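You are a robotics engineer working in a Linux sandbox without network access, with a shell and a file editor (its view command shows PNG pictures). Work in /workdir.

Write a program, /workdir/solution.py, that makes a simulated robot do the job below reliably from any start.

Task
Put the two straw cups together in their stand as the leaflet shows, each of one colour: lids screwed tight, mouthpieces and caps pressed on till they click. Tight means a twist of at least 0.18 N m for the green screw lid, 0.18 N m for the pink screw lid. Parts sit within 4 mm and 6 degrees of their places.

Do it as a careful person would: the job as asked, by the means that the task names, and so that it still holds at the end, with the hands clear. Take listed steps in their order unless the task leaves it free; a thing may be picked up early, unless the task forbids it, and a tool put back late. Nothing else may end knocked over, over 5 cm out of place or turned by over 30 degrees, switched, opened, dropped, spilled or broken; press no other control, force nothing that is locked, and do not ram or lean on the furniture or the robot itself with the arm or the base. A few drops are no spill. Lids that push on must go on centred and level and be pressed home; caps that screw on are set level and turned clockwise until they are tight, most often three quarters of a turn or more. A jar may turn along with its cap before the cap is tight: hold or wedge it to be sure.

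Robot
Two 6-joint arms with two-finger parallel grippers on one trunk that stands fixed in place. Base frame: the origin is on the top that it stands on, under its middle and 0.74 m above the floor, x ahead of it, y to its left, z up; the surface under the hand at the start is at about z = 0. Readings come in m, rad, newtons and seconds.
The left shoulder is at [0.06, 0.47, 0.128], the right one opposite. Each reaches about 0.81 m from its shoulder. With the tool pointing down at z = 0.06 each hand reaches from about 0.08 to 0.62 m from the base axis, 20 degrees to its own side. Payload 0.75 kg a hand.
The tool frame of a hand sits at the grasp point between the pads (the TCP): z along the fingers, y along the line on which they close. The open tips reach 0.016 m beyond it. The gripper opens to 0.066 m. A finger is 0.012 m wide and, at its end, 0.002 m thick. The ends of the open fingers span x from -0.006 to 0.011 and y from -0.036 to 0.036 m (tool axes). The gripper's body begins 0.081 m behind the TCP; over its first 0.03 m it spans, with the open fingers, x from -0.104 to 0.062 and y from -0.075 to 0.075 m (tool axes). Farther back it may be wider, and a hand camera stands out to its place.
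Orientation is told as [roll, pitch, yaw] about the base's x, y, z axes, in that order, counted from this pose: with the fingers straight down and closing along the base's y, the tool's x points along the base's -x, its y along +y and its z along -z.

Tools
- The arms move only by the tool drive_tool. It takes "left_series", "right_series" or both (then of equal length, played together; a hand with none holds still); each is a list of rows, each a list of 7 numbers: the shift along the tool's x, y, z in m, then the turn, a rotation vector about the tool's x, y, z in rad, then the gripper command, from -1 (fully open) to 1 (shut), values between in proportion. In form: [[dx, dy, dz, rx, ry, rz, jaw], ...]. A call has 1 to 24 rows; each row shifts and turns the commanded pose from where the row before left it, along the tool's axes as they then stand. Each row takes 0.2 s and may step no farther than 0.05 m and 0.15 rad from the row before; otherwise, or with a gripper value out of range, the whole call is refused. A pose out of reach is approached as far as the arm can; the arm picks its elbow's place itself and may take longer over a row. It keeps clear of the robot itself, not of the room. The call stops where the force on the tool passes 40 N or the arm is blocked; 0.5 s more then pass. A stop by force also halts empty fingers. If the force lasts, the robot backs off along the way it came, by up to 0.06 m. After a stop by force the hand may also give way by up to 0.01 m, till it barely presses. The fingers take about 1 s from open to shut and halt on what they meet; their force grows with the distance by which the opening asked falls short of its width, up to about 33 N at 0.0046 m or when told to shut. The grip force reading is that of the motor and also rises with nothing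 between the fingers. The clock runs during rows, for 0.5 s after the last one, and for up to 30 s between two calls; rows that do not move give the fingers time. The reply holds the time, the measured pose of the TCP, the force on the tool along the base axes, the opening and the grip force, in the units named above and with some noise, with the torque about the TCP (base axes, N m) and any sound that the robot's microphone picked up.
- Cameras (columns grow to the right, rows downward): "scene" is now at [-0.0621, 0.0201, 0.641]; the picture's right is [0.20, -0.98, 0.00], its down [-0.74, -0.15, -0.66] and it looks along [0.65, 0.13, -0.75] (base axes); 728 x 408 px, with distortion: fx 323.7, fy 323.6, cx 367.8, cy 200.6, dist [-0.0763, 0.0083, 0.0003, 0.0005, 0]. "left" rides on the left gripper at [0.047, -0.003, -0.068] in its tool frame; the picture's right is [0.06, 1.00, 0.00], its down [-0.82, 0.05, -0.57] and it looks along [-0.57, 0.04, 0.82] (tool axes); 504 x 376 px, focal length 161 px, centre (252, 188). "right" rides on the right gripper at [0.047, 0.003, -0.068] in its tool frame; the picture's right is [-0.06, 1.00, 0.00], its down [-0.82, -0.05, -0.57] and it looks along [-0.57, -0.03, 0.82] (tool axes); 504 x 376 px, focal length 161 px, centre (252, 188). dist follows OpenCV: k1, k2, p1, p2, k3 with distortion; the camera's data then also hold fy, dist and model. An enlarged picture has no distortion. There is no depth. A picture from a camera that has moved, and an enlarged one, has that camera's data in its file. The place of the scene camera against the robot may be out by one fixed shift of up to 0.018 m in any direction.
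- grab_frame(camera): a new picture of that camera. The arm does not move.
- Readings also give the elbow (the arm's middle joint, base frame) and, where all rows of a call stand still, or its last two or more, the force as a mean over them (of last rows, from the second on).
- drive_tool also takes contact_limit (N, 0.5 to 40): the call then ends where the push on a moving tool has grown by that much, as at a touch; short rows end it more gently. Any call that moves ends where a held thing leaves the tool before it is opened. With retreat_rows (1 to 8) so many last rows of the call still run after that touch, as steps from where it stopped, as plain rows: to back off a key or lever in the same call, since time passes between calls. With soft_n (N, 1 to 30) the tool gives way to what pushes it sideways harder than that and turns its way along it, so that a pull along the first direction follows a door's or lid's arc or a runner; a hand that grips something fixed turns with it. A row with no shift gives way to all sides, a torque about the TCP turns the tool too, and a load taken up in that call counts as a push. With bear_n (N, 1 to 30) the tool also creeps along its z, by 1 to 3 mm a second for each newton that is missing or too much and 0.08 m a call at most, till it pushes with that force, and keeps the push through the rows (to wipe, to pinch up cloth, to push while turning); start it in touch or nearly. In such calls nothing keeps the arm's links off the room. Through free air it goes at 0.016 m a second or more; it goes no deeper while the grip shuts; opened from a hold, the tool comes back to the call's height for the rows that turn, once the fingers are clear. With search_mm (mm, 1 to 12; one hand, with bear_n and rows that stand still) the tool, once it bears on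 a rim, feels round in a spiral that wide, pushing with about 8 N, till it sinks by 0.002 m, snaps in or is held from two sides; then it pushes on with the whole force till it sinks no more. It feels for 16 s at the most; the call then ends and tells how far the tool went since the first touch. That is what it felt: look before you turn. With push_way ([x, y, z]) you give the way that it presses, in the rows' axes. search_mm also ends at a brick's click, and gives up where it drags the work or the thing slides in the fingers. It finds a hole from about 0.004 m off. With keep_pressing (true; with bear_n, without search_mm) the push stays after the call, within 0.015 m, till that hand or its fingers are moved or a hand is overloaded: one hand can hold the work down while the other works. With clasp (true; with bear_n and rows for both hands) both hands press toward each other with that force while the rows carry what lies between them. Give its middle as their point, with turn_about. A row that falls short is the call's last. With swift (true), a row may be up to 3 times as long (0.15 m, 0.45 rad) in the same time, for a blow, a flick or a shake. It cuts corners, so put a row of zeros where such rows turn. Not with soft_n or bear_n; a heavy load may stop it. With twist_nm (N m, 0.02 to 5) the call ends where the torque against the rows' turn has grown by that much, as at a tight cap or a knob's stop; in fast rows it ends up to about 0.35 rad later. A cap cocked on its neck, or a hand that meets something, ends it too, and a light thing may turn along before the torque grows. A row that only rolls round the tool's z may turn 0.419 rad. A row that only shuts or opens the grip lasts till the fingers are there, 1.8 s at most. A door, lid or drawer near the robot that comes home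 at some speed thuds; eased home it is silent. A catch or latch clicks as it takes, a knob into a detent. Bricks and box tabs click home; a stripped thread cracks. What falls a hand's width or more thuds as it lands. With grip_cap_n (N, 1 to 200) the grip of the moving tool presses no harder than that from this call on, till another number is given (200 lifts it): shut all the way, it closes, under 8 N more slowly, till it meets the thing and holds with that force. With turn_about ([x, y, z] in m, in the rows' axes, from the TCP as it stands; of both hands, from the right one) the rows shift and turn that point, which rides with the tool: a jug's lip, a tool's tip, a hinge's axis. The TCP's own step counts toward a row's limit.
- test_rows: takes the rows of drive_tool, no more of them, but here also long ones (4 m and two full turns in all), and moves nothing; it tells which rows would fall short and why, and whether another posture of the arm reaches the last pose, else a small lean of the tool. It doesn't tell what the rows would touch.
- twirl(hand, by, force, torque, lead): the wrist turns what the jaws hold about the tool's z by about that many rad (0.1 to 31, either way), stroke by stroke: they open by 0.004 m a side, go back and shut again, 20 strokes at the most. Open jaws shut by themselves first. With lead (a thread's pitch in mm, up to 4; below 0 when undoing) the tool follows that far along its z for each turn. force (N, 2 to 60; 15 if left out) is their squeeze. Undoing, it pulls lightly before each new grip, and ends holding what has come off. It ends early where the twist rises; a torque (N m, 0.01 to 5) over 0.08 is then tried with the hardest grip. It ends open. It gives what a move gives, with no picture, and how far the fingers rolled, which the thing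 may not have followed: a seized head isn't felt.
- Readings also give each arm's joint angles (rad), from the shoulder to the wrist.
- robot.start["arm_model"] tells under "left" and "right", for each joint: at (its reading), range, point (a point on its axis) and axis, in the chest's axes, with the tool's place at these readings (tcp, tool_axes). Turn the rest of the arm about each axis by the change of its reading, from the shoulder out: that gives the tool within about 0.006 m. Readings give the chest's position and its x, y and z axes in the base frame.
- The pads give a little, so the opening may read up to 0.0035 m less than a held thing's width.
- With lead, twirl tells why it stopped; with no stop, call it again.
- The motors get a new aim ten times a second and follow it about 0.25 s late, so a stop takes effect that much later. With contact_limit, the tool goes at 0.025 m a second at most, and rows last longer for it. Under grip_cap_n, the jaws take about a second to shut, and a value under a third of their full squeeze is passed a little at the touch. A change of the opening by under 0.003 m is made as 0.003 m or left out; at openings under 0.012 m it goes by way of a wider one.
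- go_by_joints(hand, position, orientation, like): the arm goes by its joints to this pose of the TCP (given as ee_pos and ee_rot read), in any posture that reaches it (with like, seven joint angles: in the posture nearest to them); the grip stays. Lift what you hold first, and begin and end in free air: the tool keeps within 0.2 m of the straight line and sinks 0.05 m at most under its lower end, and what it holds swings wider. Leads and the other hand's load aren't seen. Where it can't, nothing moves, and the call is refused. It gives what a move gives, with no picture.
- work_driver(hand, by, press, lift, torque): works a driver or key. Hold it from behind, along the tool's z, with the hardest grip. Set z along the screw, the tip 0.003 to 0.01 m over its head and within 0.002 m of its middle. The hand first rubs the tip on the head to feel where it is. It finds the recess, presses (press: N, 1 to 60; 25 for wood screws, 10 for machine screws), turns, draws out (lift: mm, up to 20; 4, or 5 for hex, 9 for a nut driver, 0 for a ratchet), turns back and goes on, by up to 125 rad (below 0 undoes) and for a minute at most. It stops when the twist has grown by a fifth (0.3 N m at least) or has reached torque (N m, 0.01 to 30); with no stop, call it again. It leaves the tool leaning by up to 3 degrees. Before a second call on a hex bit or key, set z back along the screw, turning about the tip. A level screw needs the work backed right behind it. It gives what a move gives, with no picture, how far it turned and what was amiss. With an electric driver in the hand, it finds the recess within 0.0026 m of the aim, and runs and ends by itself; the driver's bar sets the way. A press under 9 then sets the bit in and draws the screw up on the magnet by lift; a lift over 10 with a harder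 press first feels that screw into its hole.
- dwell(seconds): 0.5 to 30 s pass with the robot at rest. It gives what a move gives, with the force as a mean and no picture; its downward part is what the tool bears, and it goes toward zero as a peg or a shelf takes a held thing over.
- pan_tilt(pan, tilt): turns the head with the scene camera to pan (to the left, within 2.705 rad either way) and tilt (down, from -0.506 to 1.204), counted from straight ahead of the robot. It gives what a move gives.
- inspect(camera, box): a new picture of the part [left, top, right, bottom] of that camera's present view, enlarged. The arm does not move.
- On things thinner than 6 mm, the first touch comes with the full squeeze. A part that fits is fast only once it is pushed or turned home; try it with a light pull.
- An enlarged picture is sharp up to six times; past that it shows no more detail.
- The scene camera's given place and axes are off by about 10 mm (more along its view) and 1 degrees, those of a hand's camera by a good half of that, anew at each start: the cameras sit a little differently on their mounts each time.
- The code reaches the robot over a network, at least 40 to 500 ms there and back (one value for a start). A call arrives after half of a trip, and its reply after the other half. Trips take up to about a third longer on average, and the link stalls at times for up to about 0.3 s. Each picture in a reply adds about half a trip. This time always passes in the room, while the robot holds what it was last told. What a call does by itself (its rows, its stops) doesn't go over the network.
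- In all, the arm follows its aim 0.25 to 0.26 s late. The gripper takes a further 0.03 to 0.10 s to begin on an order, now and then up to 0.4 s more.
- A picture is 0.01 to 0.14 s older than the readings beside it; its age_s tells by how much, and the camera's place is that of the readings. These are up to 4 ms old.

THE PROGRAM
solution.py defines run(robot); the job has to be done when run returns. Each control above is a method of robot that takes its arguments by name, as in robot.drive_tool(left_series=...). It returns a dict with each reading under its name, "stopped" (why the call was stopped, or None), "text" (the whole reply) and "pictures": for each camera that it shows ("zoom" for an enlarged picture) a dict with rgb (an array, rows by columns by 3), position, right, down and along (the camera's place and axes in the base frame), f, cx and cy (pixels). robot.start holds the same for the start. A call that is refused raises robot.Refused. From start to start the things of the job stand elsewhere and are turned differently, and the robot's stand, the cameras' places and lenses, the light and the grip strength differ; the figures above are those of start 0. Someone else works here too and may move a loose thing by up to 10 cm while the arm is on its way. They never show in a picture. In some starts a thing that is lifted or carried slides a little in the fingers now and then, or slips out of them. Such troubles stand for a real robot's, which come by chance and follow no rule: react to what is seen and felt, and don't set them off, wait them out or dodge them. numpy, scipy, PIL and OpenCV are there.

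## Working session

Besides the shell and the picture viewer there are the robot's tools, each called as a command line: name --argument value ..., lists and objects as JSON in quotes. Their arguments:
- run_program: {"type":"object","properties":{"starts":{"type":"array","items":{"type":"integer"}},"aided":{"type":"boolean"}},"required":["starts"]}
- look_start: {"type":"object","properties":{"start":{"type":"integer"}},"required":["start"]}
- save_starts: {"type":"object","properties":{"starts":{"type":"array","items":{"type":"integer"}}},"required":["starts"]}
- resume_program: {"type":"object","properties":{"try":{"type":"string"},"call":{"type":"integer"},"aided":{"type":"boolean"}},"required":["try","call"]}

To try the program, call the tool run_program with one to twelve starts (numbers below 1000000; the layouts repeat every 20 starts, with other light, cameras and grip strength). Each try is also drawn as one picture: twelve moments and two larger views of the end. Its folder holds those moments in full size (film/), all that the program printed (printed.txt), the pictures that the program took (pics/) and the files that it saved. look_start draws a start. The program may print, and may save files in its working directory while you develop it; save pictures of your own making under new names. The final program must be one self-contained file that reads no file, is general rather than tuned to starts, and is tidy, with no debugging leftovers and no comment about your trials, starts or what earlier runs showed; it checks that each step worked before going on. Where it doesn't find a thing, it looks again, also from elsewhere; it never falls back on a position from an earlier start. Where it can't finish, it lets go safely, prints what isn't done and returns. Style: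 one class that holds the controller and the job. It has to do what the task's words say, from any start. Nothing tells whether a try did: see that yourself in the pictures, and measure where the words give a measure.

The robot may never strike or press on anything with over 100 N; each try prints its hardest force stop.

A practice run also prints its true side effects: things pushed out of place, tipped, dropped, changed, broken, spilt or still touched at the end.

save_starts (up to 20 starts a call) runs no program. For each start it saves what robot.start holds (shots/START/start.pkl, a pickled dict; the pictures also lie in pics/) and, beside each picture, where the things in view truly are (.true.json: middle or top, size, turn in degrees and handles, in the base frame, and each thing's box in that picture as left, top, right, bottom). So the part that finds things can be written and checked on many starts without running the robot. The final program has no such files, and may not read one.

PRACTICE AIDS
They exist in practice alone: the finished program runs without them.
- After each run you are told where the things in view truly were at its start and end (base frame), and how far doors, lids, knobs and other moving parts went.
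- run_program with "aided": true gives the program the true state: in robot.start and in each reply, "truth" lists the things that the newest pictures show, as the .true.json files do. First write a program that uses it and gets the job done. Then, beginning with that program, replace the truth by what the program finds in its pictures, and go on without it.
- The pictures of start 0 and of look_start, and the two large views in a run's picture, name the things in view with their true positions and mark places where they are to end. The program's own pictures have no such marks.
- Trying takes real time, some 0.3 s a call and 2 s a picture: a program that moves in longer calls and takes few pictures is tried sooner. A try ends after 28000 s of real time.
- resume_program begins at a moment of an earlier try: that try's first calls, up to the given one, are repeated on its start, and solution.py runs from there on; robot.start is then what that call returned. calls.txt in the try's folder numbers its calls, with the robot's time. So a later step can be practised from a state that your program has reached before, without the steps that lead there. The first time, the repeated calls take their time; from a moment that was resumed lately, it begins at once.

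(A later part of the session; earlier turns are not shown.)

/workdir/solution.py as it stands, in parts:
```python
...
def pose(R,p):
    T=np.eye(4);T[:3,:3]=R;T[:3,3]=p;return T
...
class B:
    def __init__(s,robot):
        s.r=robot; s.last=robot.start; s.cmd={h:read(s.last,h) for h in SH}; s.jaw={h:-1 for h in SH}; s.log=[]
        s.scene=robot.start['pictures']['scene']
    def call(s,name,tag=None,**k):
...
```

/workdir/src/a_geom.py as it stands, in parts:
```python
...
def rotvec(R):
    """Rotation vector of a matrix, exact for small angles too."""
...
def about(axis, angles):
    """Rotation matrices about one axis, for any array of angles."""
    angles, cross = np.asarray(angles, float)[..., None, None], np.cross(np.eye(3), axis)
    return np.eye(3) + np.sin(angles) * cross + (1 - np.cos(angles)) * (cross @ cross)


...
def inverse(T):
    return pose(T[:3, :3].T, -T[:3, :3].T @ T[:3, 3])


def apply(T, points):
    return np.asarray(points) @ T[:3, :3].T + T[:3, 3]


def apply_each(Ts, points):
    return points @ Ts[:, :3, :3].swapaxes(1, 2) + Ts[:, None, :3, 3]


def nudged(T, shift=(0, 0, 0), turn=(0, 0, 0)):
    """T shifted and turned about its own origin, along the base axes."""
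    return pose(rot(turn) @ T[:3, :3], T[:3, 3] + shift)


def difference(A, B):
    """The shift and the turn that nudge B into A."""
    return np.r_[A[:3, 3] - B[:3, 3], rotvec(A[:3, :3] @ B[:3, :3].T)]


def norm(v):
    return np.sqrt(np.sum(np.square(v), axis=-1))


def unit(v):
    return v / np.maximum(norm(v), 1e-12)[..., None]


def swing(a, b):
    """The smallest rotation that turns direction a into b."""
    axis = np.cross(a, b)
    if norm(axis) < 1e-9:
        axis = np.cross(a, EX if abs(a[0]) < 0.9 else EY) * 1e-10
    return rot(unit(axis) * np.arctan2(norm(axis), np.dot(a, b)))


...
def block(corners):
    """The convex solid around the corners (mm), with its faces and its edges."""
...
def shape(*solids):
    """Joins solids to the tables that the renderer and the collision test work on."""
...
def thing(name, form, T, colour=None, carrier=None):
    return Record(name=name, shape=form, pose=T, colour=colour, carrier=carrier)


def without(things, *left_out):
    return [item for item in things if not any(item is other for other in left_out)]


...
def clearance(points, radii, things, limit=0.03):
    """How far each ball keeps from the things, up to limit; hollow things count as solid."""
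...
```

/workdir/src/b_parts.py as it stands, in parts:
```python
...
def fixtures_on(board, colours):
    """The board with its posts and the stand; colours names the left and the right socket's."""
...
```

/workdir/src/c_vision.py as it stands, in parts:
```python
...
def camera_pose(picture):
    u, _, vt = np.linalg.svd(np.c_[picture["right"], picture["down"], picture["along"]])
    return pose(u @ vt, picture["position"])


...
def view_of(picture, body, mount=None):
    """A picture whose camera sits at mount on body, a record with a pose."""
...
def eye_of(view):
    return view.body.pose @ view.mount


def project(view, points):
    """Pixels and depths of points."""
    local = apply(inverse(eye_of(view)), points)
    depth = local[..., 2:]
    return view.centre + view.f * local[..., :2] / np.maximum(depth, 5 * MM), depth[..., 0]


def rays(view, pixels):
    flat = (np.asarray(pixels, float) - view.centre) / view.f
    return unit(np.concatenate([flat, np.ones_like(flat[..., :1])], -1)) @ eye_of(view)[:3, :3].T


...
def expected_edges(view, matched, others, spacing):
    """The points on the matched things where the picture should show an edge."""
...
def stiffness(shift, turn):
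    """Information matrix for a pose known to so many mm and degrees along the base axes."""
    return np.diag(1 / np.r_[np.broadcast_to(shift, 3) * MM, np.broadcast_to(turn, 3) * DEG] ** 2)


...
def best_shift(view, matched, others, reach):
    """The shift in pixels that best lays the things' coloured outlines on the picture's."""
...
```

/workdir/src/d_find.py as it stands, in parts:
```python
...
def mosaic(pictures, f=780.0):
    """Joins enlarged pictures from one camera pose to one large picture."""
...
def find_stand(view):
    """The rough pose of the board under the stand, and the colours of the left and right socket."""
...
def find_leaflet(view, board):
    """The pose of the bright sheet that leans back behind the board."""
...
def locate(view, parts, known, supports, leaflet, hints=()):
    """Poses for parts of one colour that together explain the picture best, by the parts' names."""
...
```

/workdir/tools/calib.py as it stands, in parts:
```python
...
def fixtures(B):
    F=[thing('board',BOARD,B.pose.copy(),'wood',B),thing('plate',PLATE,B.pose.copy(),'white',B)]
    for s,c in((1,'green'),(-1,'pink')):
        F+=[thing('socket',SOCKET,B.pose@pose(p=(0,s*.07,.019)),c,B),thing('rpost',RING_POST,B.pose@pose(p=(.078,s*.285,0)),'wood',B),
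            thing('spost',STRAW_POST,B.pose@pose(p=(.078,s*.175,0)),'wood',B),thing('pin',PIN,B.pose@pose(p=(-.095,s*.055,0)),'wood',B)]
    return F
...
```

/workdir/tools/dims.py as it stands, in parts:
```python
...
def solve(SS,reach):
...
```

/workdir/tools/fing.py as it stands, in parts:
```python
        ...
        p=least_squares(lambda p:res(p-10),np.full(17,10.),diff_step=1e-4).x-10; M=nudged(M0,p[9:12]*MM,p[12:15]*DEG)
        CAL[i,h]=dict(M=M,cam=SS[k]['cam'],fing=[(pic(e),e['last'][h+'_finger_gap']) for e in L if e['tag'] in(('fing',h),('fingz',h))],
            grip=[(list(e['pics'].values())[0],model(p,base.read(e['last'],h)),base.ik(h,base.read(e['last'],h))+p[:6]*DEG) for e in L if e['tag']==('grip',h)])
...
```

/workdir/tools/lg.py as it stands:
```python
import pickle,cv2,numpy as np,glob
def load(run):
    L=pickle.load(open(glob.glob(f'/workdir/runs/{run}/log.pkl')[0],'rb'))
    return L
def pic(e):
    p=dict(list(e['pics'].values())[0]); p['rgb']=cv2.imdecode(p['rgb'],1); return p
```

View /workdir/pics/a.png

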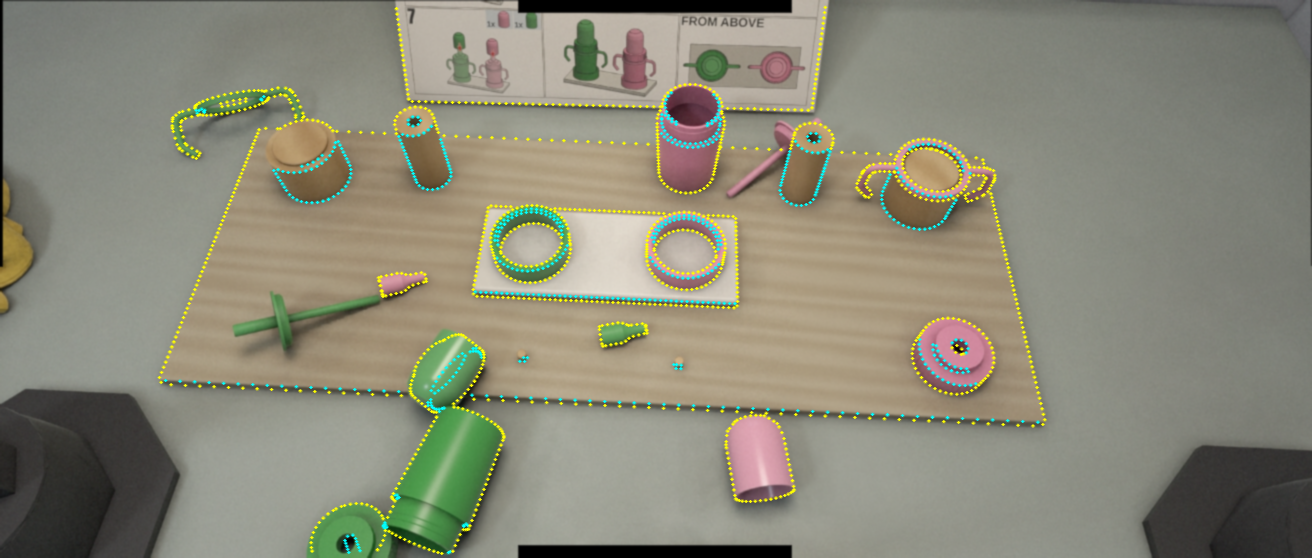

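```bash
cd /workdir; cat > src/e_arm.py <<'E'
# ---------------------------------------------------------------------------- the arms

SIDES = {"left": 1, "right": -1}
UPPER_ARM, FOREARM, HAND, ELBOW_OFFSET = 0.30587, 0.3, 0.1997, 0.196
JOINT_LOW = np.array([-2.6, -1.55, 0.47, -2.75, 0.3, -2.85])
JOINT_HIGH = np.array([2.6, 1.12, 2.88, 2.75, 2.08, 2.85])
DEAD_BAND = np.array([2.2, 8.0, 3.8, 2.0, 2.0, 2.0]) * 1e-3
DOWN = np.diag([-1.0, 1.0, -1.0])
WIDEST, TIP, PAD_X = 0.066, 0.0163, 0.0033

FINGER = np.array([(-2.5, -0.5, 17), (9.5, -0.5, 17), (-2.5, 3, 17), (9.5, 3, 17), (-14, -0.5, -55),
                   (-28, 28, -55), (25, -0.5, -43), (25, 27, -40), (34, -0.5, -55), (34, 28, -55)])
FINGERS = [shape(block(FINGER * (1, side, 1)), box((-24, 30), (0, 30 * side), (-75, -55))) for side in (1, -1)]
PALM_BOXES = [((-20, 20), (-75, 75), (-100, -68)), ((-40, 22), (-35, 35), (-160, -82)),
              ((22, 62), (-10, 10), (-95, -68)), ((-112, -40), (-24, 24), (-145, -95))]
PALM = shape(*(box(*spans) for spans in PALM_BOXES), box((-22, 22), (-32, 32), (-220, -160)))
FOREARM_SHAPE = shape(rod((0, 0, -30), (0, 0, 200), 30), rod((0, 0, 200), (0, 0, 320), 40))
UPPER_ARM_SHAPE = shape(box((-75, 25), (-45, 45), (0, 330)))
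ARM_FOOT = shape(rod((0, 0, 0), (0, 0, 14), 125), rod((0, 0, 0), (0, 0, 85), 78), rod((0, 0, 0), (0, 0, 165), 62),
                 box((-240, 0), (-55, 55), (0, 80)))


def links(q):
    """Poses of the upper arm, the forearm and the tool, from the shoulder."""
    waist = about(EZ, q[..., 0])
    upper = waist @ about(EY, q[..., 1] + ELBOW_OFFSET)
    fore = waist @ about(EY, q[..., 1] + q[..., 2]) @ about(EZ, q[..., 3])
    tool = fore @ about(EY, q[..., 4]) @ about(EZ, q[..., 5])
    elbow = upper[..., 2] * UPPER_ARM
    return pose(upper), pose(fore, elbow), pose(tool, elbow + fore[..., 2] * FOREARM + tool[..., 2] * HAND)


def joints_for(T):
    """Joint angles, elbow up, for tool poses given from the shoulder."""
    wrist = T[..., :3, 3] - T[..., :3, 2] * HAND
    cosine = (norm(wrist) ** 2 - UPPER_ARM ** 2 - FOREARM ** 2) / (2 * UPPER_ARM * FOREARM)
    bend = np.arccos(np.clip(cosine, -1, 1))
    waist = np.arctan2(wrist[..., 1], wrist[..., 0])
    lean = (np.arctan2(norm(wrist[..., :2]), wrist[..., 2])
            - np.arctan2(FOREARM * np.sin(bend), UPPER_ARM + FOREARM * np.cos(bend)))
    M = (about(EZ, waist) @ about(EY, lean + bend)).swapaxes(-1, -2) @ T[..., :3, :3]
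    return np.stack([waist, lean - ELBOW_OFFSET, bend + ELBOW_OFFSET, np.arctan2(M[..., 1, 2], M[..., 0, 2]),
                     np.arccos(np.clip(M[..., 2, 2], -1, 1)), np.arctan2(M[..., 2, 1], -M[..., 2, 0])], -1)


def joint_room(q):
    return np.minimum(q - JOINT_LOW, JOINT_HIGH - q).min(-1)


def jacobian(arm, q, point):
    """How a point of the tool shifts and turns with each joint."""
    poses = arm.base @ links(q + np.vstack([np.zeros(6), np.eye(6) * 1e-5]))[2] @ pose(p=point)
    return np.array([difference(T, poses[0]) for T in poses[1:]]).T / 1e-5


def finger_things(arm):
    return [thing("finger", form, arm.pose @ pose(p=EY * side * arm.gap / 2), None, arm)
            for form, side in zip(FINGERS, (1, -1))]


def arm_things(arm):
    upper, fore, _ = links(arm.q)
    return finger_things(arm) + [thing("palm", PALM, arm.pose, None, arm),
                                 thing("forearm", FOREARM_SHAPE, arm.base @ fore),
                                 thing("upper arm", UPPER_ARM_SHAPE, arm.base @ upper)]


def hand_balls(gap):
    """Rows of x, y, z and radius that fill the hand."""
    balls = []
    for back in (1.3, 4, 7.5, 12, 18, 26, 36, 48, 62):
        radius = 1.1 + 0.21 * back
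        low, high = -2 - 0.36 * back + 0.8 * radius, 8.7 + 0.3 * back - 0.8 * radius
        balls += [(x, side * (gap / MM / 2 + radius), TIP / MM - back, radius)
                  for x in np.linspace(low, high, 3) for side in (1, -1)]
    for spans in PALM_BOXES:
        xs, ys, zs = (np.linspace(a + 8, b - 8, 2 + (b - a - 16) // 28) for a, b in spans)
        balls += [(x, y, z, 13) for x in xs for y in ys for z in zs]
    return np.array(balls) * MM


def room_around(arm, q, gap, things, load=None):
    """The least clearance of the hand, the forearm and the load's points in each posture."""
    _, fore, tool = (arm.base @ T for T in links(q))
    balls = hand_balls(gap)
    if load is not None:
        balls = np.vstack([balls, np.c_[load, np.zeros(len(load))]])
    bone = np.linspace(0.03, FOREARM, 10)[:, None] * EZ
    points = np.concatenate([apply_each(tool, balls[:, :3]), apply_each(fore, bone)], 1)
    room = clearance(points, np.r_[balls[:, 3], np.full(len(bone), 0.042)], things).min(1, initial=1)
    lens = apply_each(np.linalg.inv(fore) @ tool, balls[(balls[:, 0] < -0.09) & (balls[:, 3] > 0), :3])
    lens[..., 2] = np.maximum(lens[..., 2] - FOREARM, 0)
    return np.minimum(room, norm(lens).min(1) - 0.045)


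MODEL_SPREAD = np.r_[np.array([10, 10, 5]) * MM, np.array([0.5, 0.5, 0.01]) * DEG, [5 * MM] * 3, [0.6 * DEG] * 3,
                     np.array([1.2, 1, 1, 3, 3, 3]) * DEG, [0.3 * DEG] * 12]


def use_model(arm, model):
    """Sets where the shoulder and the camera truly sit and how the joints' readings err."""
    arm.model = model
    arm.base = arm.stand = nudged(pose(p=arm.shoulder), model[:3], model[3:6])
    arm.mount = nudged(arm.told_mount, model[6:9], model[9:12])


def joint_error(arm, q):
    offset, sine, cosine = arm.model[12:].reshape(3, 6)
    return offset + sine * np.sin(q) + cosine * np.cos(q)


def calibrate(arm, sightings):
    """Fits the arm's model to (joint readings, true camera pose, weights) sightings."""
    def misses(model):
        use_model(arm, model)
        cameras = arm.base @ links(readings + joint_error(arm, readings))[2] @ arm.mount
        return np.array([weights @ difference(seen, T) for (_, seen, weights), T in zip(sightings, cameras)])

    readings, model, trust = np.array([q for q, _, _ in sightings]), arm.model, 1
    for _ in range(4):
        miss = misses(model)
        rates = np.array([((miss - misses(model + step)) * trust).ravel() / 1e-3
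                          for step in np.diag(MODEL_SPREAD) * 1e-3])
        model = model + MODEL_SPREAD * np.linalg.solve(rates @ rates.T + np.eye(len(model)),
                                                       rates @ (miss * trust).ravel() - model / MODEL_SPREAD)
        trust = 1 / np.hypot(1, norm(misses(model)) / 4)[:, None]
    return norm(misses(model))


E
cat > src/g_job.py <<'E'
# ---------------------------------------------------------------------------- the job

class StrawCupJob:
    """The controller of both arms and the cameras, and the steps of the leaflet.

    A step that goes wrong raises RuntimeError; the part is then looked for and tried again.
    """

    def __init__(self, robot):
        self.robot = robot
        self.arms = [Record(side=side, sign=sign, shoulder=np.array([0.0598, 0.47 * sign, 0.128]), jaw=-1.0,
                            lean=np.zeros(6), told_mount=pose(), load=None) for side, sign in SIDES.items()]
        self.parts = [Record(**vars(thing(f"{colour} {kind}", SHAPES[kind], None, colour)), kind=kind, done=False)
                      for kind in KINDS for colour in COLOURS]
        self.table = thing("table", TABLE, pose())
        self.head = self.board = self.leaflet = None
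        self.fixtures, self.room, self.frame = [], [self.table], []
        self.random = np.random.default_rng(0)
        for arm in self.arms:
            use_model(arm, 0 * MODEL_SPREAD)
        self.read(robot.start)
        for arm in self.arms:
            arm.aim = arm.q
            arm.mount = arm.told_mount = inverse(arm.pose) @ camera_pose(robot.start["pictures"][arm.side])

    # ------------------------------------------------------------------------ what is where

    def located(self):
        return [part for part in self.parts if part.pose is not None]

    def other(self, arm):
        return without(self.arms, arm)[0]

    def obstacles(self, arm, *left_out):
        return without(self.room + self.frame + self.fixtures + self.located() + arm_things(self.other(arm)),
                       arm.load, *left_out)

    # ------------------------------------------------------------------------ moving

    def read(self, reply):
        self.reply = reply
        for arm in self.arms:
            roll, pitch, yaw = reply[f"{arm.side}_ee_rot"]
            arm.reading = joints_for(pose(about(EZ, yaw) @ about(EY, pitch) @ about(EX, roll) @ DOWN,
                                          reply[f"{arm.side}_ee_pos"] - arm.shoulder))
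            arm.q = arm.reading + joint_error(arm, arm.reading)
            arm.pose = arm.base @ links(arm.q)[2]
            arm.gap = reply[f"{arm.side}_finger_gap"]
            if arm.load:
                arm.load.pose = arm.pose @ arm.hold

    def play(self, arm, rows, **options):
        self.read(self.robot.drive_tool(**{f"{arm.side}_series": [[*map(float, row), arm.jaw] for row in rows]},
                                        **options))
        return self.reply["stopped"]

    def follow(self, arm, path, speed=1.0, pressing=False, **options):
        """Drives along joint waypoints, taking up each joint's dead band where it turns round."""
        path = np.vstack([arm.aim, path])
        tools = links(path)[2]
        strides = np.array([difference(a, b) for a, b in zip(tools[1:], tools)])
        marks = np.cumsum(np.r_[0, 1e-9 + np.max([norm(strides[:, :3]) / 0.036, norm(strides[:, 3:]) / 0.118,
                                                  np.abs(np.diff(path, axis=0)).max(1) / 0.2], 0)])
        count = int(marks[-1] / speed + 2.5)
        pace = np.minimum(np.minimum(np.arange(count), np.arange(count)[::-1]) * 0.5 + 0.4, 1)
        aims = np.array([np.interp(np.cumsum(np.r_[0, pace]) / pace.sum() * marks[-1], marks, q) for q in path.T]).T
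        orders = [aims[0] + DEAD_BAND * arm.lean]
        for k in range(1, len(aims)):
            ahead = aims[k:] - aims[k - 1]
            clear = np.abs(ahead) > 4e-4
            arm.lean = np.where(clear.any(0), np.sign(ahead[clear.argmax(0), np.arange(6)]), arm.lean)
            orders.append(aims[k] + DEAD_BAND * arm.lean)
        tools = links(orders - joint_error(arm, np.array(orders)))[2]
        rows = [np.r_[step[:3, 3], rotvec(step)] for step in np.linalg.inv(tools[:-1]) @ tools[1:]] + [np.zeros(6)]
        for chunk in np.array_split(rows, -(-len(rows) // 24)):
            stopped = self.play(arm, chunk, **options)
            if stopped:
                arm.aim = arm.q
                return stopped
        arm.aim = path[-1] if pressing else arm.q
        return None

    def drive(self, arm, path, speed=1.0):
        stopped = self.follow(arm, path, speed)
        if stopped:
            raise RuntimeError(f"the {arm.side} arm stopped: {stopped}")

    def line(self, arm, target):
        """Joint waypoints along the straight way to a tool pose."""
        start = arm.base @ links(arm.aim)[2]
        change = difference(target, start)
        shares = np.linspace(0, 1, 2 + int(norm(change[:3]) / 0.006 + norm(change[3:]) / 0.05))[1:]
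        path = joints_for(inverse(arm.base) @ np.array([nudged(start, *(change * s).reshape(2, 3)) for s in shares]))
        if joint_room(path).min() < min(-0.09, joint_room(arm.aim) - 0.01):
            raise RuntimeError(f"the {arm.side} arm can't reach that far")
        return path

    def slide(self, arm, target, speed=0.5):
        self.drive(arm, self.line(arm, target), speed)

    def travel(self, arm, goal):
        """Goes to the joint angles through free air."""
        arm.base = arm.stand
        self.read(self.reply)
        path = free_path(arm, goal, self.obstacles(arm), self.random)
        if path is None:
            raise RuntimeError(f"no free way for the {arm.side} arm")
        self.drive(arm, path)

    def park(self, arm):
        goal = joints_for(pose(DOWN, (0.22, 0.09 * arm.sign, 0.16)))
        if np.abs(goal - arm.q).max() > 0.1:
            self.travel(arm, goal)

    # ------------------------------------------------------------------------ looking

    def enlarged(self, camera, corners):
        return self.robot.inspect(camera=camera, box=[int(round(c)) for c in corners])["pictures"]["zoom"]

    def overview(self):
        """One sharp picture of the whole work top."""
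        told = self.robot.start["pictures"]["scene"]
        size, centre = np.array(told["rgb"].shape[1::-1]), np.array([told["cx"], told["cy"]])
        low, high = np.clip(centre + told["f"] * np.array([(-0.9, -0.36), (0.9, 0.62)]), 0, size)
        span = np.max((high - low) / size) * 0.56 * size
        picture = mosaic([self.enlarged("scene", (x, y, x + span[0], y + span[1]))
                          for x in (low[0], high[0] - span[0]) for y in (low[1], high[1] - span[1])])
        self.head = self.head or Record(pose=camera_pose(picture))
        return view_of(picture, self.head)

    def hand_view(self, arm):
        return view_of(self.robot.grab_frame(camera=arm.side)["pictures"][arm.side], arm, arm.mount)

    def find_workplace(self):
        for pan, tilt in ((0.05, 1.0), (0.3, 0.9), (-0.25, 0.9)):
            self.read(self.robot.pan_tilt(pan=pan, tilt=tilt))
            self.robot.dwell(seconds=1)
            self.head = None
            view = self.overview()
            T, colours = find_stand(view)
            if T is None:
                continue
            self.board = Record(pose=T)
            self.fixtures = fixtures_on(self.board, colours)
            fit([(view, self.fixtures, [])],
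                [(self.head, stiffness(12, 1.2)), (self.board, stiffness((30, 30, 0.01), (0.001, 0.001, 4)))],
                (24, 16, 10, 6, 4, 3), 9)
            if self.fixtures[0].match.share > 0.5:
                self.leaflet = thing("leaflet", LEAFLET, find_leaflet(view, self.board))
                self.room = [self.table, self.leaflet, thing("wall", WALL, self.board.pose @ pose(p=EX * 0.36))]
                self.frame = [thing("mast", MAST, pose())] + [
                    thing("foot", ARM_FOOT, pose(p=arm.shoulder * (1, 1, 0))) for arm in self.arms]
                return view
        raise RuntimeError("the stand is nowhere to be seen")

    def robot_in(self, view):
        return self.frame + [item for arm in self.arms
                             for item in (finger_things(arm) if view.body is arm else arm_things(arm))]

    def take_stock(self, view):
        """Finds the loose parts in a picture; those that it can't show keep their places."""
        known = self.fixtures + self.robot_in(view)
        for colour in COLOURS:
            parts = [part for part in self.parts if part.colour == colour]
            found = locate(view, parts, known, self.fixtures + [self.table], self.leaflet)
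            for part in parts:
                part.pose = found.get(part.name)
        note("stock", view, self.fixtures + self.located(), self.robot_in(view))

    def learn_arm(self, arm):
        """Looks at the work from several postures to learn where the hand and its camera truly are."""
        sightings, marks = [], self.fixtures + self.located()
        for q in viewing_postures(arm, self.board.pose[:3, 3], self.obstacles(arm), self.random):
            self.travel(arm, q)
            view = self.hand_view(arm)
            shift = best_shift(view, marks, finger_things(arm), 36 if len(sightings) < 3 else 15)
            spot, eye = project(view, self.board.pose[:3, 3])[0].clip(80, 300), pose(p=eye_of(view)[:3, 3])
            arm.pose = eye @ pose(swing(rays(view, spot + shift), rays(view, spot))) @ inverse(eye) @ arm.pose
            spread_of = fit([(view, marks, self.robot_in(view))], [(arm, stiffness(20, 4))], (16, 12, 8, 5, 3), 8)
            share = sum(m.match.count for m in marks) / (1 + sum(m.match.outer + m.match.inner for m in marks))
            if share > 0.5:
                weights = np.linalg.inv(np.linalg.cholesky(spread_of + np.linalg.inv(stiffness(0.4, 0.1))))
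                sightings.append((arm.reading, eye_of(view), weights))
                left = calibrate(arm, sightings)
                note("learn", arm.side, arm.q, share, left)
            self.read(self.reply)
            arm.aim = arm.q
        note("model", arm.model[:18] / np.r_[[MM] * 3, [DEG] * 3, [MM] * 3, [DEG] * 9])
        self.park(arm)
        if len(sightings) < 4:
            raise RuntimeError(f"the {arm.side} hand's camera doesn't show the work")

    def prepare(self):
        for arm in self.arms:
            self.park(arm)
        self.take_stock(self.find_workplace())
        for arm in self.arms:
            self.learn_arm(arm)

    def run(self):
        self.prepare()
        checkpoint(self)


def run(robot):
    StrawCupJob(robot).run()
E
cat > src/f_plan.py <<'E'
# ---------------------------------------------------------------------------- planning

def through(*postures):
    """Close joint waypoints from one posture to the next."""
    return np.vstack([np.linspace(a, b, 2 + int(norm((b - a) * (1, 1, 0.8, 0.4, 0.4, 0.25)) / 0.025))
                      for a, b in zip(postures, postures[1:])])


def free_path(arm, goal, things, random):
    """A short way to the goal's joint angles that keeps well clear of the things, or None."""
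    load = apply(arm.hold, arm.load.shape.skin) if arm.load else None
    gap = max(arm.gap, WIDEST * (1 - arm.jaw) / 2)
    ends = room_around(arm, np.array([arm.q, goal]), gap, things, load)

    def is_free(path, wanted):
        tips = links(path)[2][:, :3, 3]
        allowed = np.minimum((ends - 2 * MM + 0.15 * norm(tips[:, None] - tips[[0, -1]])).min(1), wanted)
        return all(np.all(room_around(arm, path[::k], gap, things, load) >= allowed[::k]) for k in (5, 1))

    def raised(q, height):
        T = links(q)[2]
        options = joints_for(pose(T[:3, :3], T[:3, 3] * np.linspace(1, (0.6, 0.6, 1), 9) + EZ * height))
        return options[np.argmax(np.minimum(joint_room(options), 0))]

    routes = [()] + [(raised(arm.q, a), raised(goal, b)) for a in (0, 0.05, 0.1, 0.17) for b in (0, 0.05, 0.1, 0.17)]
    middle = (arm.q + goal) / 2 * (1, 0, 0, 1, 1, 1) + (0, -0.3, 1.6, 0, 0, 0)
    for via in middle + random.normal(size=(24, 6)) * (0.4, 0.3, 0.3, 0.5, 0.3, 0.5):
        routes.append((raised(arm.q, random.uniform(0, 0.12)), via, raised(goal, random.uniform(0, 0.12))))
    paths = sorted((through(arm.q, *route, goal) for route in routes
                    if all(joint_room(q) > -0.05 for q in route)), key=len)
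    return next((path for wanted in (0.028, 0.01) for path in paths if is_free(path, wanted)), None)


def viewing_postures(arm, target, things, random, count=9):
    """Postures with widely differing wrists from which the hand's camera sees the target."""
    x, y, z, heading, tilt, spin = random.uniform((-0.2, -0.05, 0.17, -np.pi, 0, -np.pi),
                                                  (0.08, 0.3, 0.26, np.pi, 1.1, np.pi), (3000, 6)).T
    tools = pose(about(EZ, heading) @ about(EY, tilt) @ about(EZ, spin) @ DOWN, target + np.c_[x, y * arm.sign, z])
    cameras, q = tools @ arm.mount, joints_for(inverse(arm.base) @ tools)
    facing = np.sum(unit(target - cameras[:, :3, 3]) * (tools[:, :3, :3] @ (-0.8, 0, 0.6)), 1)
    q = q[(joint_room(q) > 0.2) & (facing > 0.8) & (np.abs(q[:, 3]) < 1.8)]
    q = q[room_around(arm, q, WIDEST, things + [thing("parts", TABLE, pose(p=EZ * 0.11))]) > 0.029]
    chosen = [q[norm(q - arm.q).argmin()]]
    while len(chosen) < count:
        chosen.append(q[norm((q[:, None] - chosen) * (2, 1, 1, 1, 1.5, 0.6)).min(1).argmax()])
    tour = [chosen.pop(0)]
    while chosen:
        tour.append(chosen.pop(norm(chosen - tour[-1]).argmin()))
    return tour


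E
cat > tools/dev_tail.py <<'E'


# ============================================================================ development wrapper
import os as _os, pickle as _pickle, time as _time, traceback as _traceback
np.set_printoptions(precision=2, suppress=True, linewidth=200)
cv2.setNumThreads(1)
_D = Record(log=None, text=None, calls=0, shots=0, time=0, job=None)


def _fmt(a):
    if isinstance(a, (float, np.floating)): return f"{a:.2f}"
    if isinstance(a, (list, tuple)): return "(" + " ".join(map(_fmt, a)) + ")"
    return str(a)


def overlay(view, matched, others=[], scale=2, spacing=6):
    im = (view.layers[..., 2::-1] ** 2 - 4).clip(0, 255); im = (255 * (im / 255) ** .75).astype(np.uint8)
    im = cv2.resize(im, None, fx=scale, fy=scale, interpolation=cv2.INTER_CUBIC)
    e = expected_edges(view, matched, others, spacing)
    for p, b in zip(e.pixel, e.border):
        cv2.circle(im, tuple(np.round(((p + .5) * scale - .5) * 16).astype(int)), 14, (0, 255, 255) if b else (255, 255, 0), -1, cv2.LINE_AA, 4)
    return im


def note(tag, *args):
    if args and hasattr(args[0], "layers"):
        _D.shots += 1
        if _D.text: cv2.imwrite(f"o{_D.shots:03d}_{tag}.jpg", overlay(*args, scale=1 if args[0].size[0] > 600 else 1.5), [1, 85])
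        args = (f"o{_D.shots:03d}",)
        if tag != "stock": return
    print(f"[{_D.calls} o{_D.shots}]", tag, *map(_fmt, args), file=_D.text, flush=True)


def checkpoint(job):
    if _D.text:
        _pickle.dump({k: v for k, v in vars(job).items() if k != "robot"}, open(f"state{_D.calls}.pkl", "wb"))
    note("checkpoint", _D.time)


class _Logged:
    def __init__(self, robot, start):
        self._robot, self.start, self.Refused = robot, start, robot.Refused
        self._keep("start", {}, start)

    def _keep(self, name, args, reply):
        r = dict(reply)
        r["pictures"] = {c: {**p, "rgb": cv2.imencode(".png", p["rgb"])[1]} for c, p in reply["pictures"].items()}
        _pickle.dump((name, args, r), _D.log); _D.log.flush()

    def __getattr__(self, name):
        def call(**args):
            reply = getattr(self._robot, name)(**args)
            _D.calls += 1; _D.time = reply.get("time", _D.time)
            self._keep(name, args, reply)
            if reply.get("stopped"): note("STOPPED", reply["stopped"])
            for k in reply:
                if "sound" in k or "hear" in k: note("SOUND", k, reply[k])
            return reply
        return call


def run(robot):
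    _D.log, _D.text = open("log.pkl", "wb"), open("notes.txt", "w")
    try:
        if robot.start["time"] > 1 and _RESUME:
            start = _pickle.load(open(_os.path.dirname(_RESUME) + "/log.pkl", "rb"))[2]
            for p in start["pictures"].values(): p["rgb"] = cv2.imdecode(p["rgb"], 1)
            job = StrawCupJob(_Logged(robot, start))
            vars(job).update(_pickle.load(open(_RESUME, "rb")))
            _D.calls = int(_os.path.basename(_RESUME)[5:-4])
            for part in job.parts: part.shape = SHAPES[part.kind]
            job.prepare = lambda: None
        else:
            job = StrawCupJob(_Logged(robot, robot.start))
        (_experiment if "_experiment" in globals() else StrawCupJob.run)(job)
    except Exception:
        note("CRASH", _traceback.format_exc()); print(_traceback.format_exc()[-600:])
    note("cpu", _time.process_time(), "sim", _D.time)
E
cat > build.py <<'E'
#!/usr/bin/env python3
"""build.py [final] [resume=RUN:CALL] [exp=FILE]"""
import sys,glob,re
a=dict(x.split('=') if '=' in x else (x,1) for x in sys.argv[1:])
s=''.join(open(f).read() for f in sorted(glob.glob('/workdir/src/[a-z]_*.py')))
if 'final' in a:
    s=re.sub(r'(?m)^ *(note|checkpoint)\(.*\n','',s)
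else:
    r=a.get('resume'); p=r and '/workdir/runs/%s/state%s.pkl'%tuple(r.split(':'))
    s='import os\nos.environ["OPENBLAS_NUM_THREADS"]="1"\n'+s+open('/workdir/tools/dev_tail.py').read()+f'\n_RESUME={p!r}\n'+(open(a['exp']).read() if 'exp' in a else '')
compile(s,'solution.py','exec'); open(a.get('out','/workdir/solution.py'),'w').write(s); print(s.count('\n'),'lines')
E
chmod +x build.py; ./build.py
mkdir -p tools/old; cd tools; mv cal.pkl calib.py carve.py dims.py fing.py hands.pkl kin*.py lg.py det0.py old/; cp dev.py old/; rm old/cal.pkl
cat > dev.py <<'E'
import sys,glob,pickle,time,os,json
os.environ.setdefault('OPENBLAS_NUM_THREADS','1')
sys.path[:0]=['/workdir/tools']
from mont import mont
for f in sorted(glob.glob('/workdir/src/[a-z]_*.py'))+['/workdir/tools/dev_tail.py']: exec(compile(open(f).read(),f,'exec'))
U=np.repeat([MM,DEG],3)
def load(run):
    out=[]; f=open(glob.glob(f'/workdir/runs/{run}/log.pkl')[0],'rb')
    while True:
        try: out.append(pickle.load(f))
        except Exception: return out
def dec(r): return {**r,'pictures':{c:{**p,'rgb':cv2.imdecode(p['rgb'],1)} for c,p in r['pictures'].items()}}
class Replay:
    """Plays a log back; skips ahead to the next call of the asked name."""
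    Refused=KeyError
    def __init__(s,run,at=0): s.L=load(run); s.start=dec(s.L[0][2]); s.i=at
    def __getattr__(s,name):
        def call(**k):
            s.i+=1
            while s.L[s.i][0]!=name: s.i+=1
            _D.calls=s.i; return dec(s.L[s.i][2])
        return call
def restore(run,call,first=0):
    job=StrawCupJob(Replay(run,call-first)); vars(job).update(pickle.load(open(f'/workdir/runs/{run}/state{call}.pkl','rb')))
    for p in job.parts: p.shape=SHAPES[p.kind]
    return job
class Fake:
    """Ideal arms without pictures."""
    Refused=KeyError
    def __init__(s,start):
        s.start=start; s.r=dict(start); s.n=0
    def drive_tool(s,**k):
        from scipy.spatial.transform import Rotation as Ro
        for h in SIDES:
            rows=k.get(h+'_series')
            if not rows: continue
            assert len(rows)<=24
            T=pose(Ro.from_euler('xyz',s.r[h+'_ee_rot']).as_matrix()@DOWN,s.r[h+'_ee_pos'])
            for r in rows:
                assert norm(r[:3])<=.05 and norm(r[3:6])<=.15,r
                T=T@pose(rot(r[3:6]),r[:3])
            s.n+=len(rows)*.2+.7
            s.r={**s.r,h+'_ee_pos':T[:3,3],h+'_ee_rot':Ro.from_matrix(T[:3,:3]@DOWN).as_euler('xyz'),h+'_finger_gap':.033*(1-r[6]),'stopped':None}
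        return s.r
E
cat > t1.py <<'E'
from dev import *
for i in range(20):
    st=pickle.load(open(f'/workdir/shots/{i}/start.pkl','rb')); F=Fake(st); j=StrawCupJob(F); t=time.time(); out=[]
    for a in j.arms:
        goal = joints_for(pose(DOWN, (0.22, 0.09 * a.sign, 0.16))); P=free_path(a,goal,j.obstacles(a),j.random); T=a.base@links(P)[2]
        out+=[a.pose[:3,3],T[:,2,3].min().round(2),T[:,0,3].max().round(2)]; j.park(a)
    if i<3:
      for a in j.arms:
        for q in viewing_postures(a,np.array([.36,-.1,0]),j.obstacles(a),j.random): j.travel(a,q)
        j.park(a)
    print(i,*out,round(F.n),round(time.time()-t,1))
E
python3 t1.py
```

```text
1235 lines
0 [0.32 0.42 0.3 ] 0.29 0.32 [ 0.4  -0.47  0.2 ] 0.2 0.4 97 0.8
1 [0.35 0.23 0.25] 0.25 0.37 [ 0.35 -0.04  0.22] 0.22 0.45 100 0.8
2 [0.32 0.14 0.22] 0.22 0.38 [ 0.33 -0.12  0.26] 0.26 0.4 100 0.7
3 [0.36 0.36 0.3 ] 0.29 0.36 [ 0.35 -0.04  0.22] 0.22 0.44 7 0.1
4 [0.36 0.21 0.22] 0.22 0.39 [ 0.33 -0.12  0.22] 0.22 0.4 8 0.1
5 [0.29 0.2  0.3 ] 0.29 0.35 [ 0.35 -0.07  0.22] 0.22 0.43 8 0.1
6 [0.31 0.17 0.28] 0.28 0.37 [ 0.33 -0.13  0.22] 0.22 0.39 8 0.1
7 [0.29 0.   0.22] 0.22 0.43 [ 0.33 -0.26  0.22] 0.22 0.35 8 0.1
8 [0.32 0.16 0.29] 0.29 0.37 [ 0.28 -0.08  0.27] 0.27 0.39 8 0.1
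9 [0.37 0.2  0.22] 0.22 0.39 [ 0.31 -0.16  0.22] 0.22 0.37 7 0.1
10 [ 0.29 -0.01  0.22] 0.22 0.44 [ 0.28 -0.37  0.32] 0.29 0.3 8 0.1
11 [0.36 0.22 0.22] 0.22 0.38 [ 0.35 -0.08  0.22] 0.22 0.42 8 0.1
12 [0.38 0.27 0.25] 0.25 0.38 [ 0.29 -0.02  0.22] 0.22 0.42 8 0.1
13 [0.29 0.01 0.22] 0.22 0.43 [ 0.34 -0.38  0.25] 0.25 0.34 7 0.1
14 [0.32 0.14 0.26] 0.26 0.38 [ 0.32 -0.15  0.22] 0.22 0.38 8 0.1
15 [0.32 0.14 0.22] 0.22 0.39 [ 0.35 -0.07  0.22] 0.22 0.42 8 0.1
16 [0.39 0.24 0.22] 0.22 0.4 [ 0.34 -0.08  0.22] 0.22 0.42 8 0.1
17 [0.3  0.19 0.29] 0.29 0.36 [ 0.34 -0.1   0.25] 0.25 0.41 8 0.1
18 [0.39 0.28 0.25] 0.25 0.39 [ 0.35 -0.05  0.22] 0.22 0.44 8 0.1
19 [0.32 0.15 0.22] 0.22 0.38 [ 0.34 -0.11  0.22] 0.22 0.4 8 0.1
```

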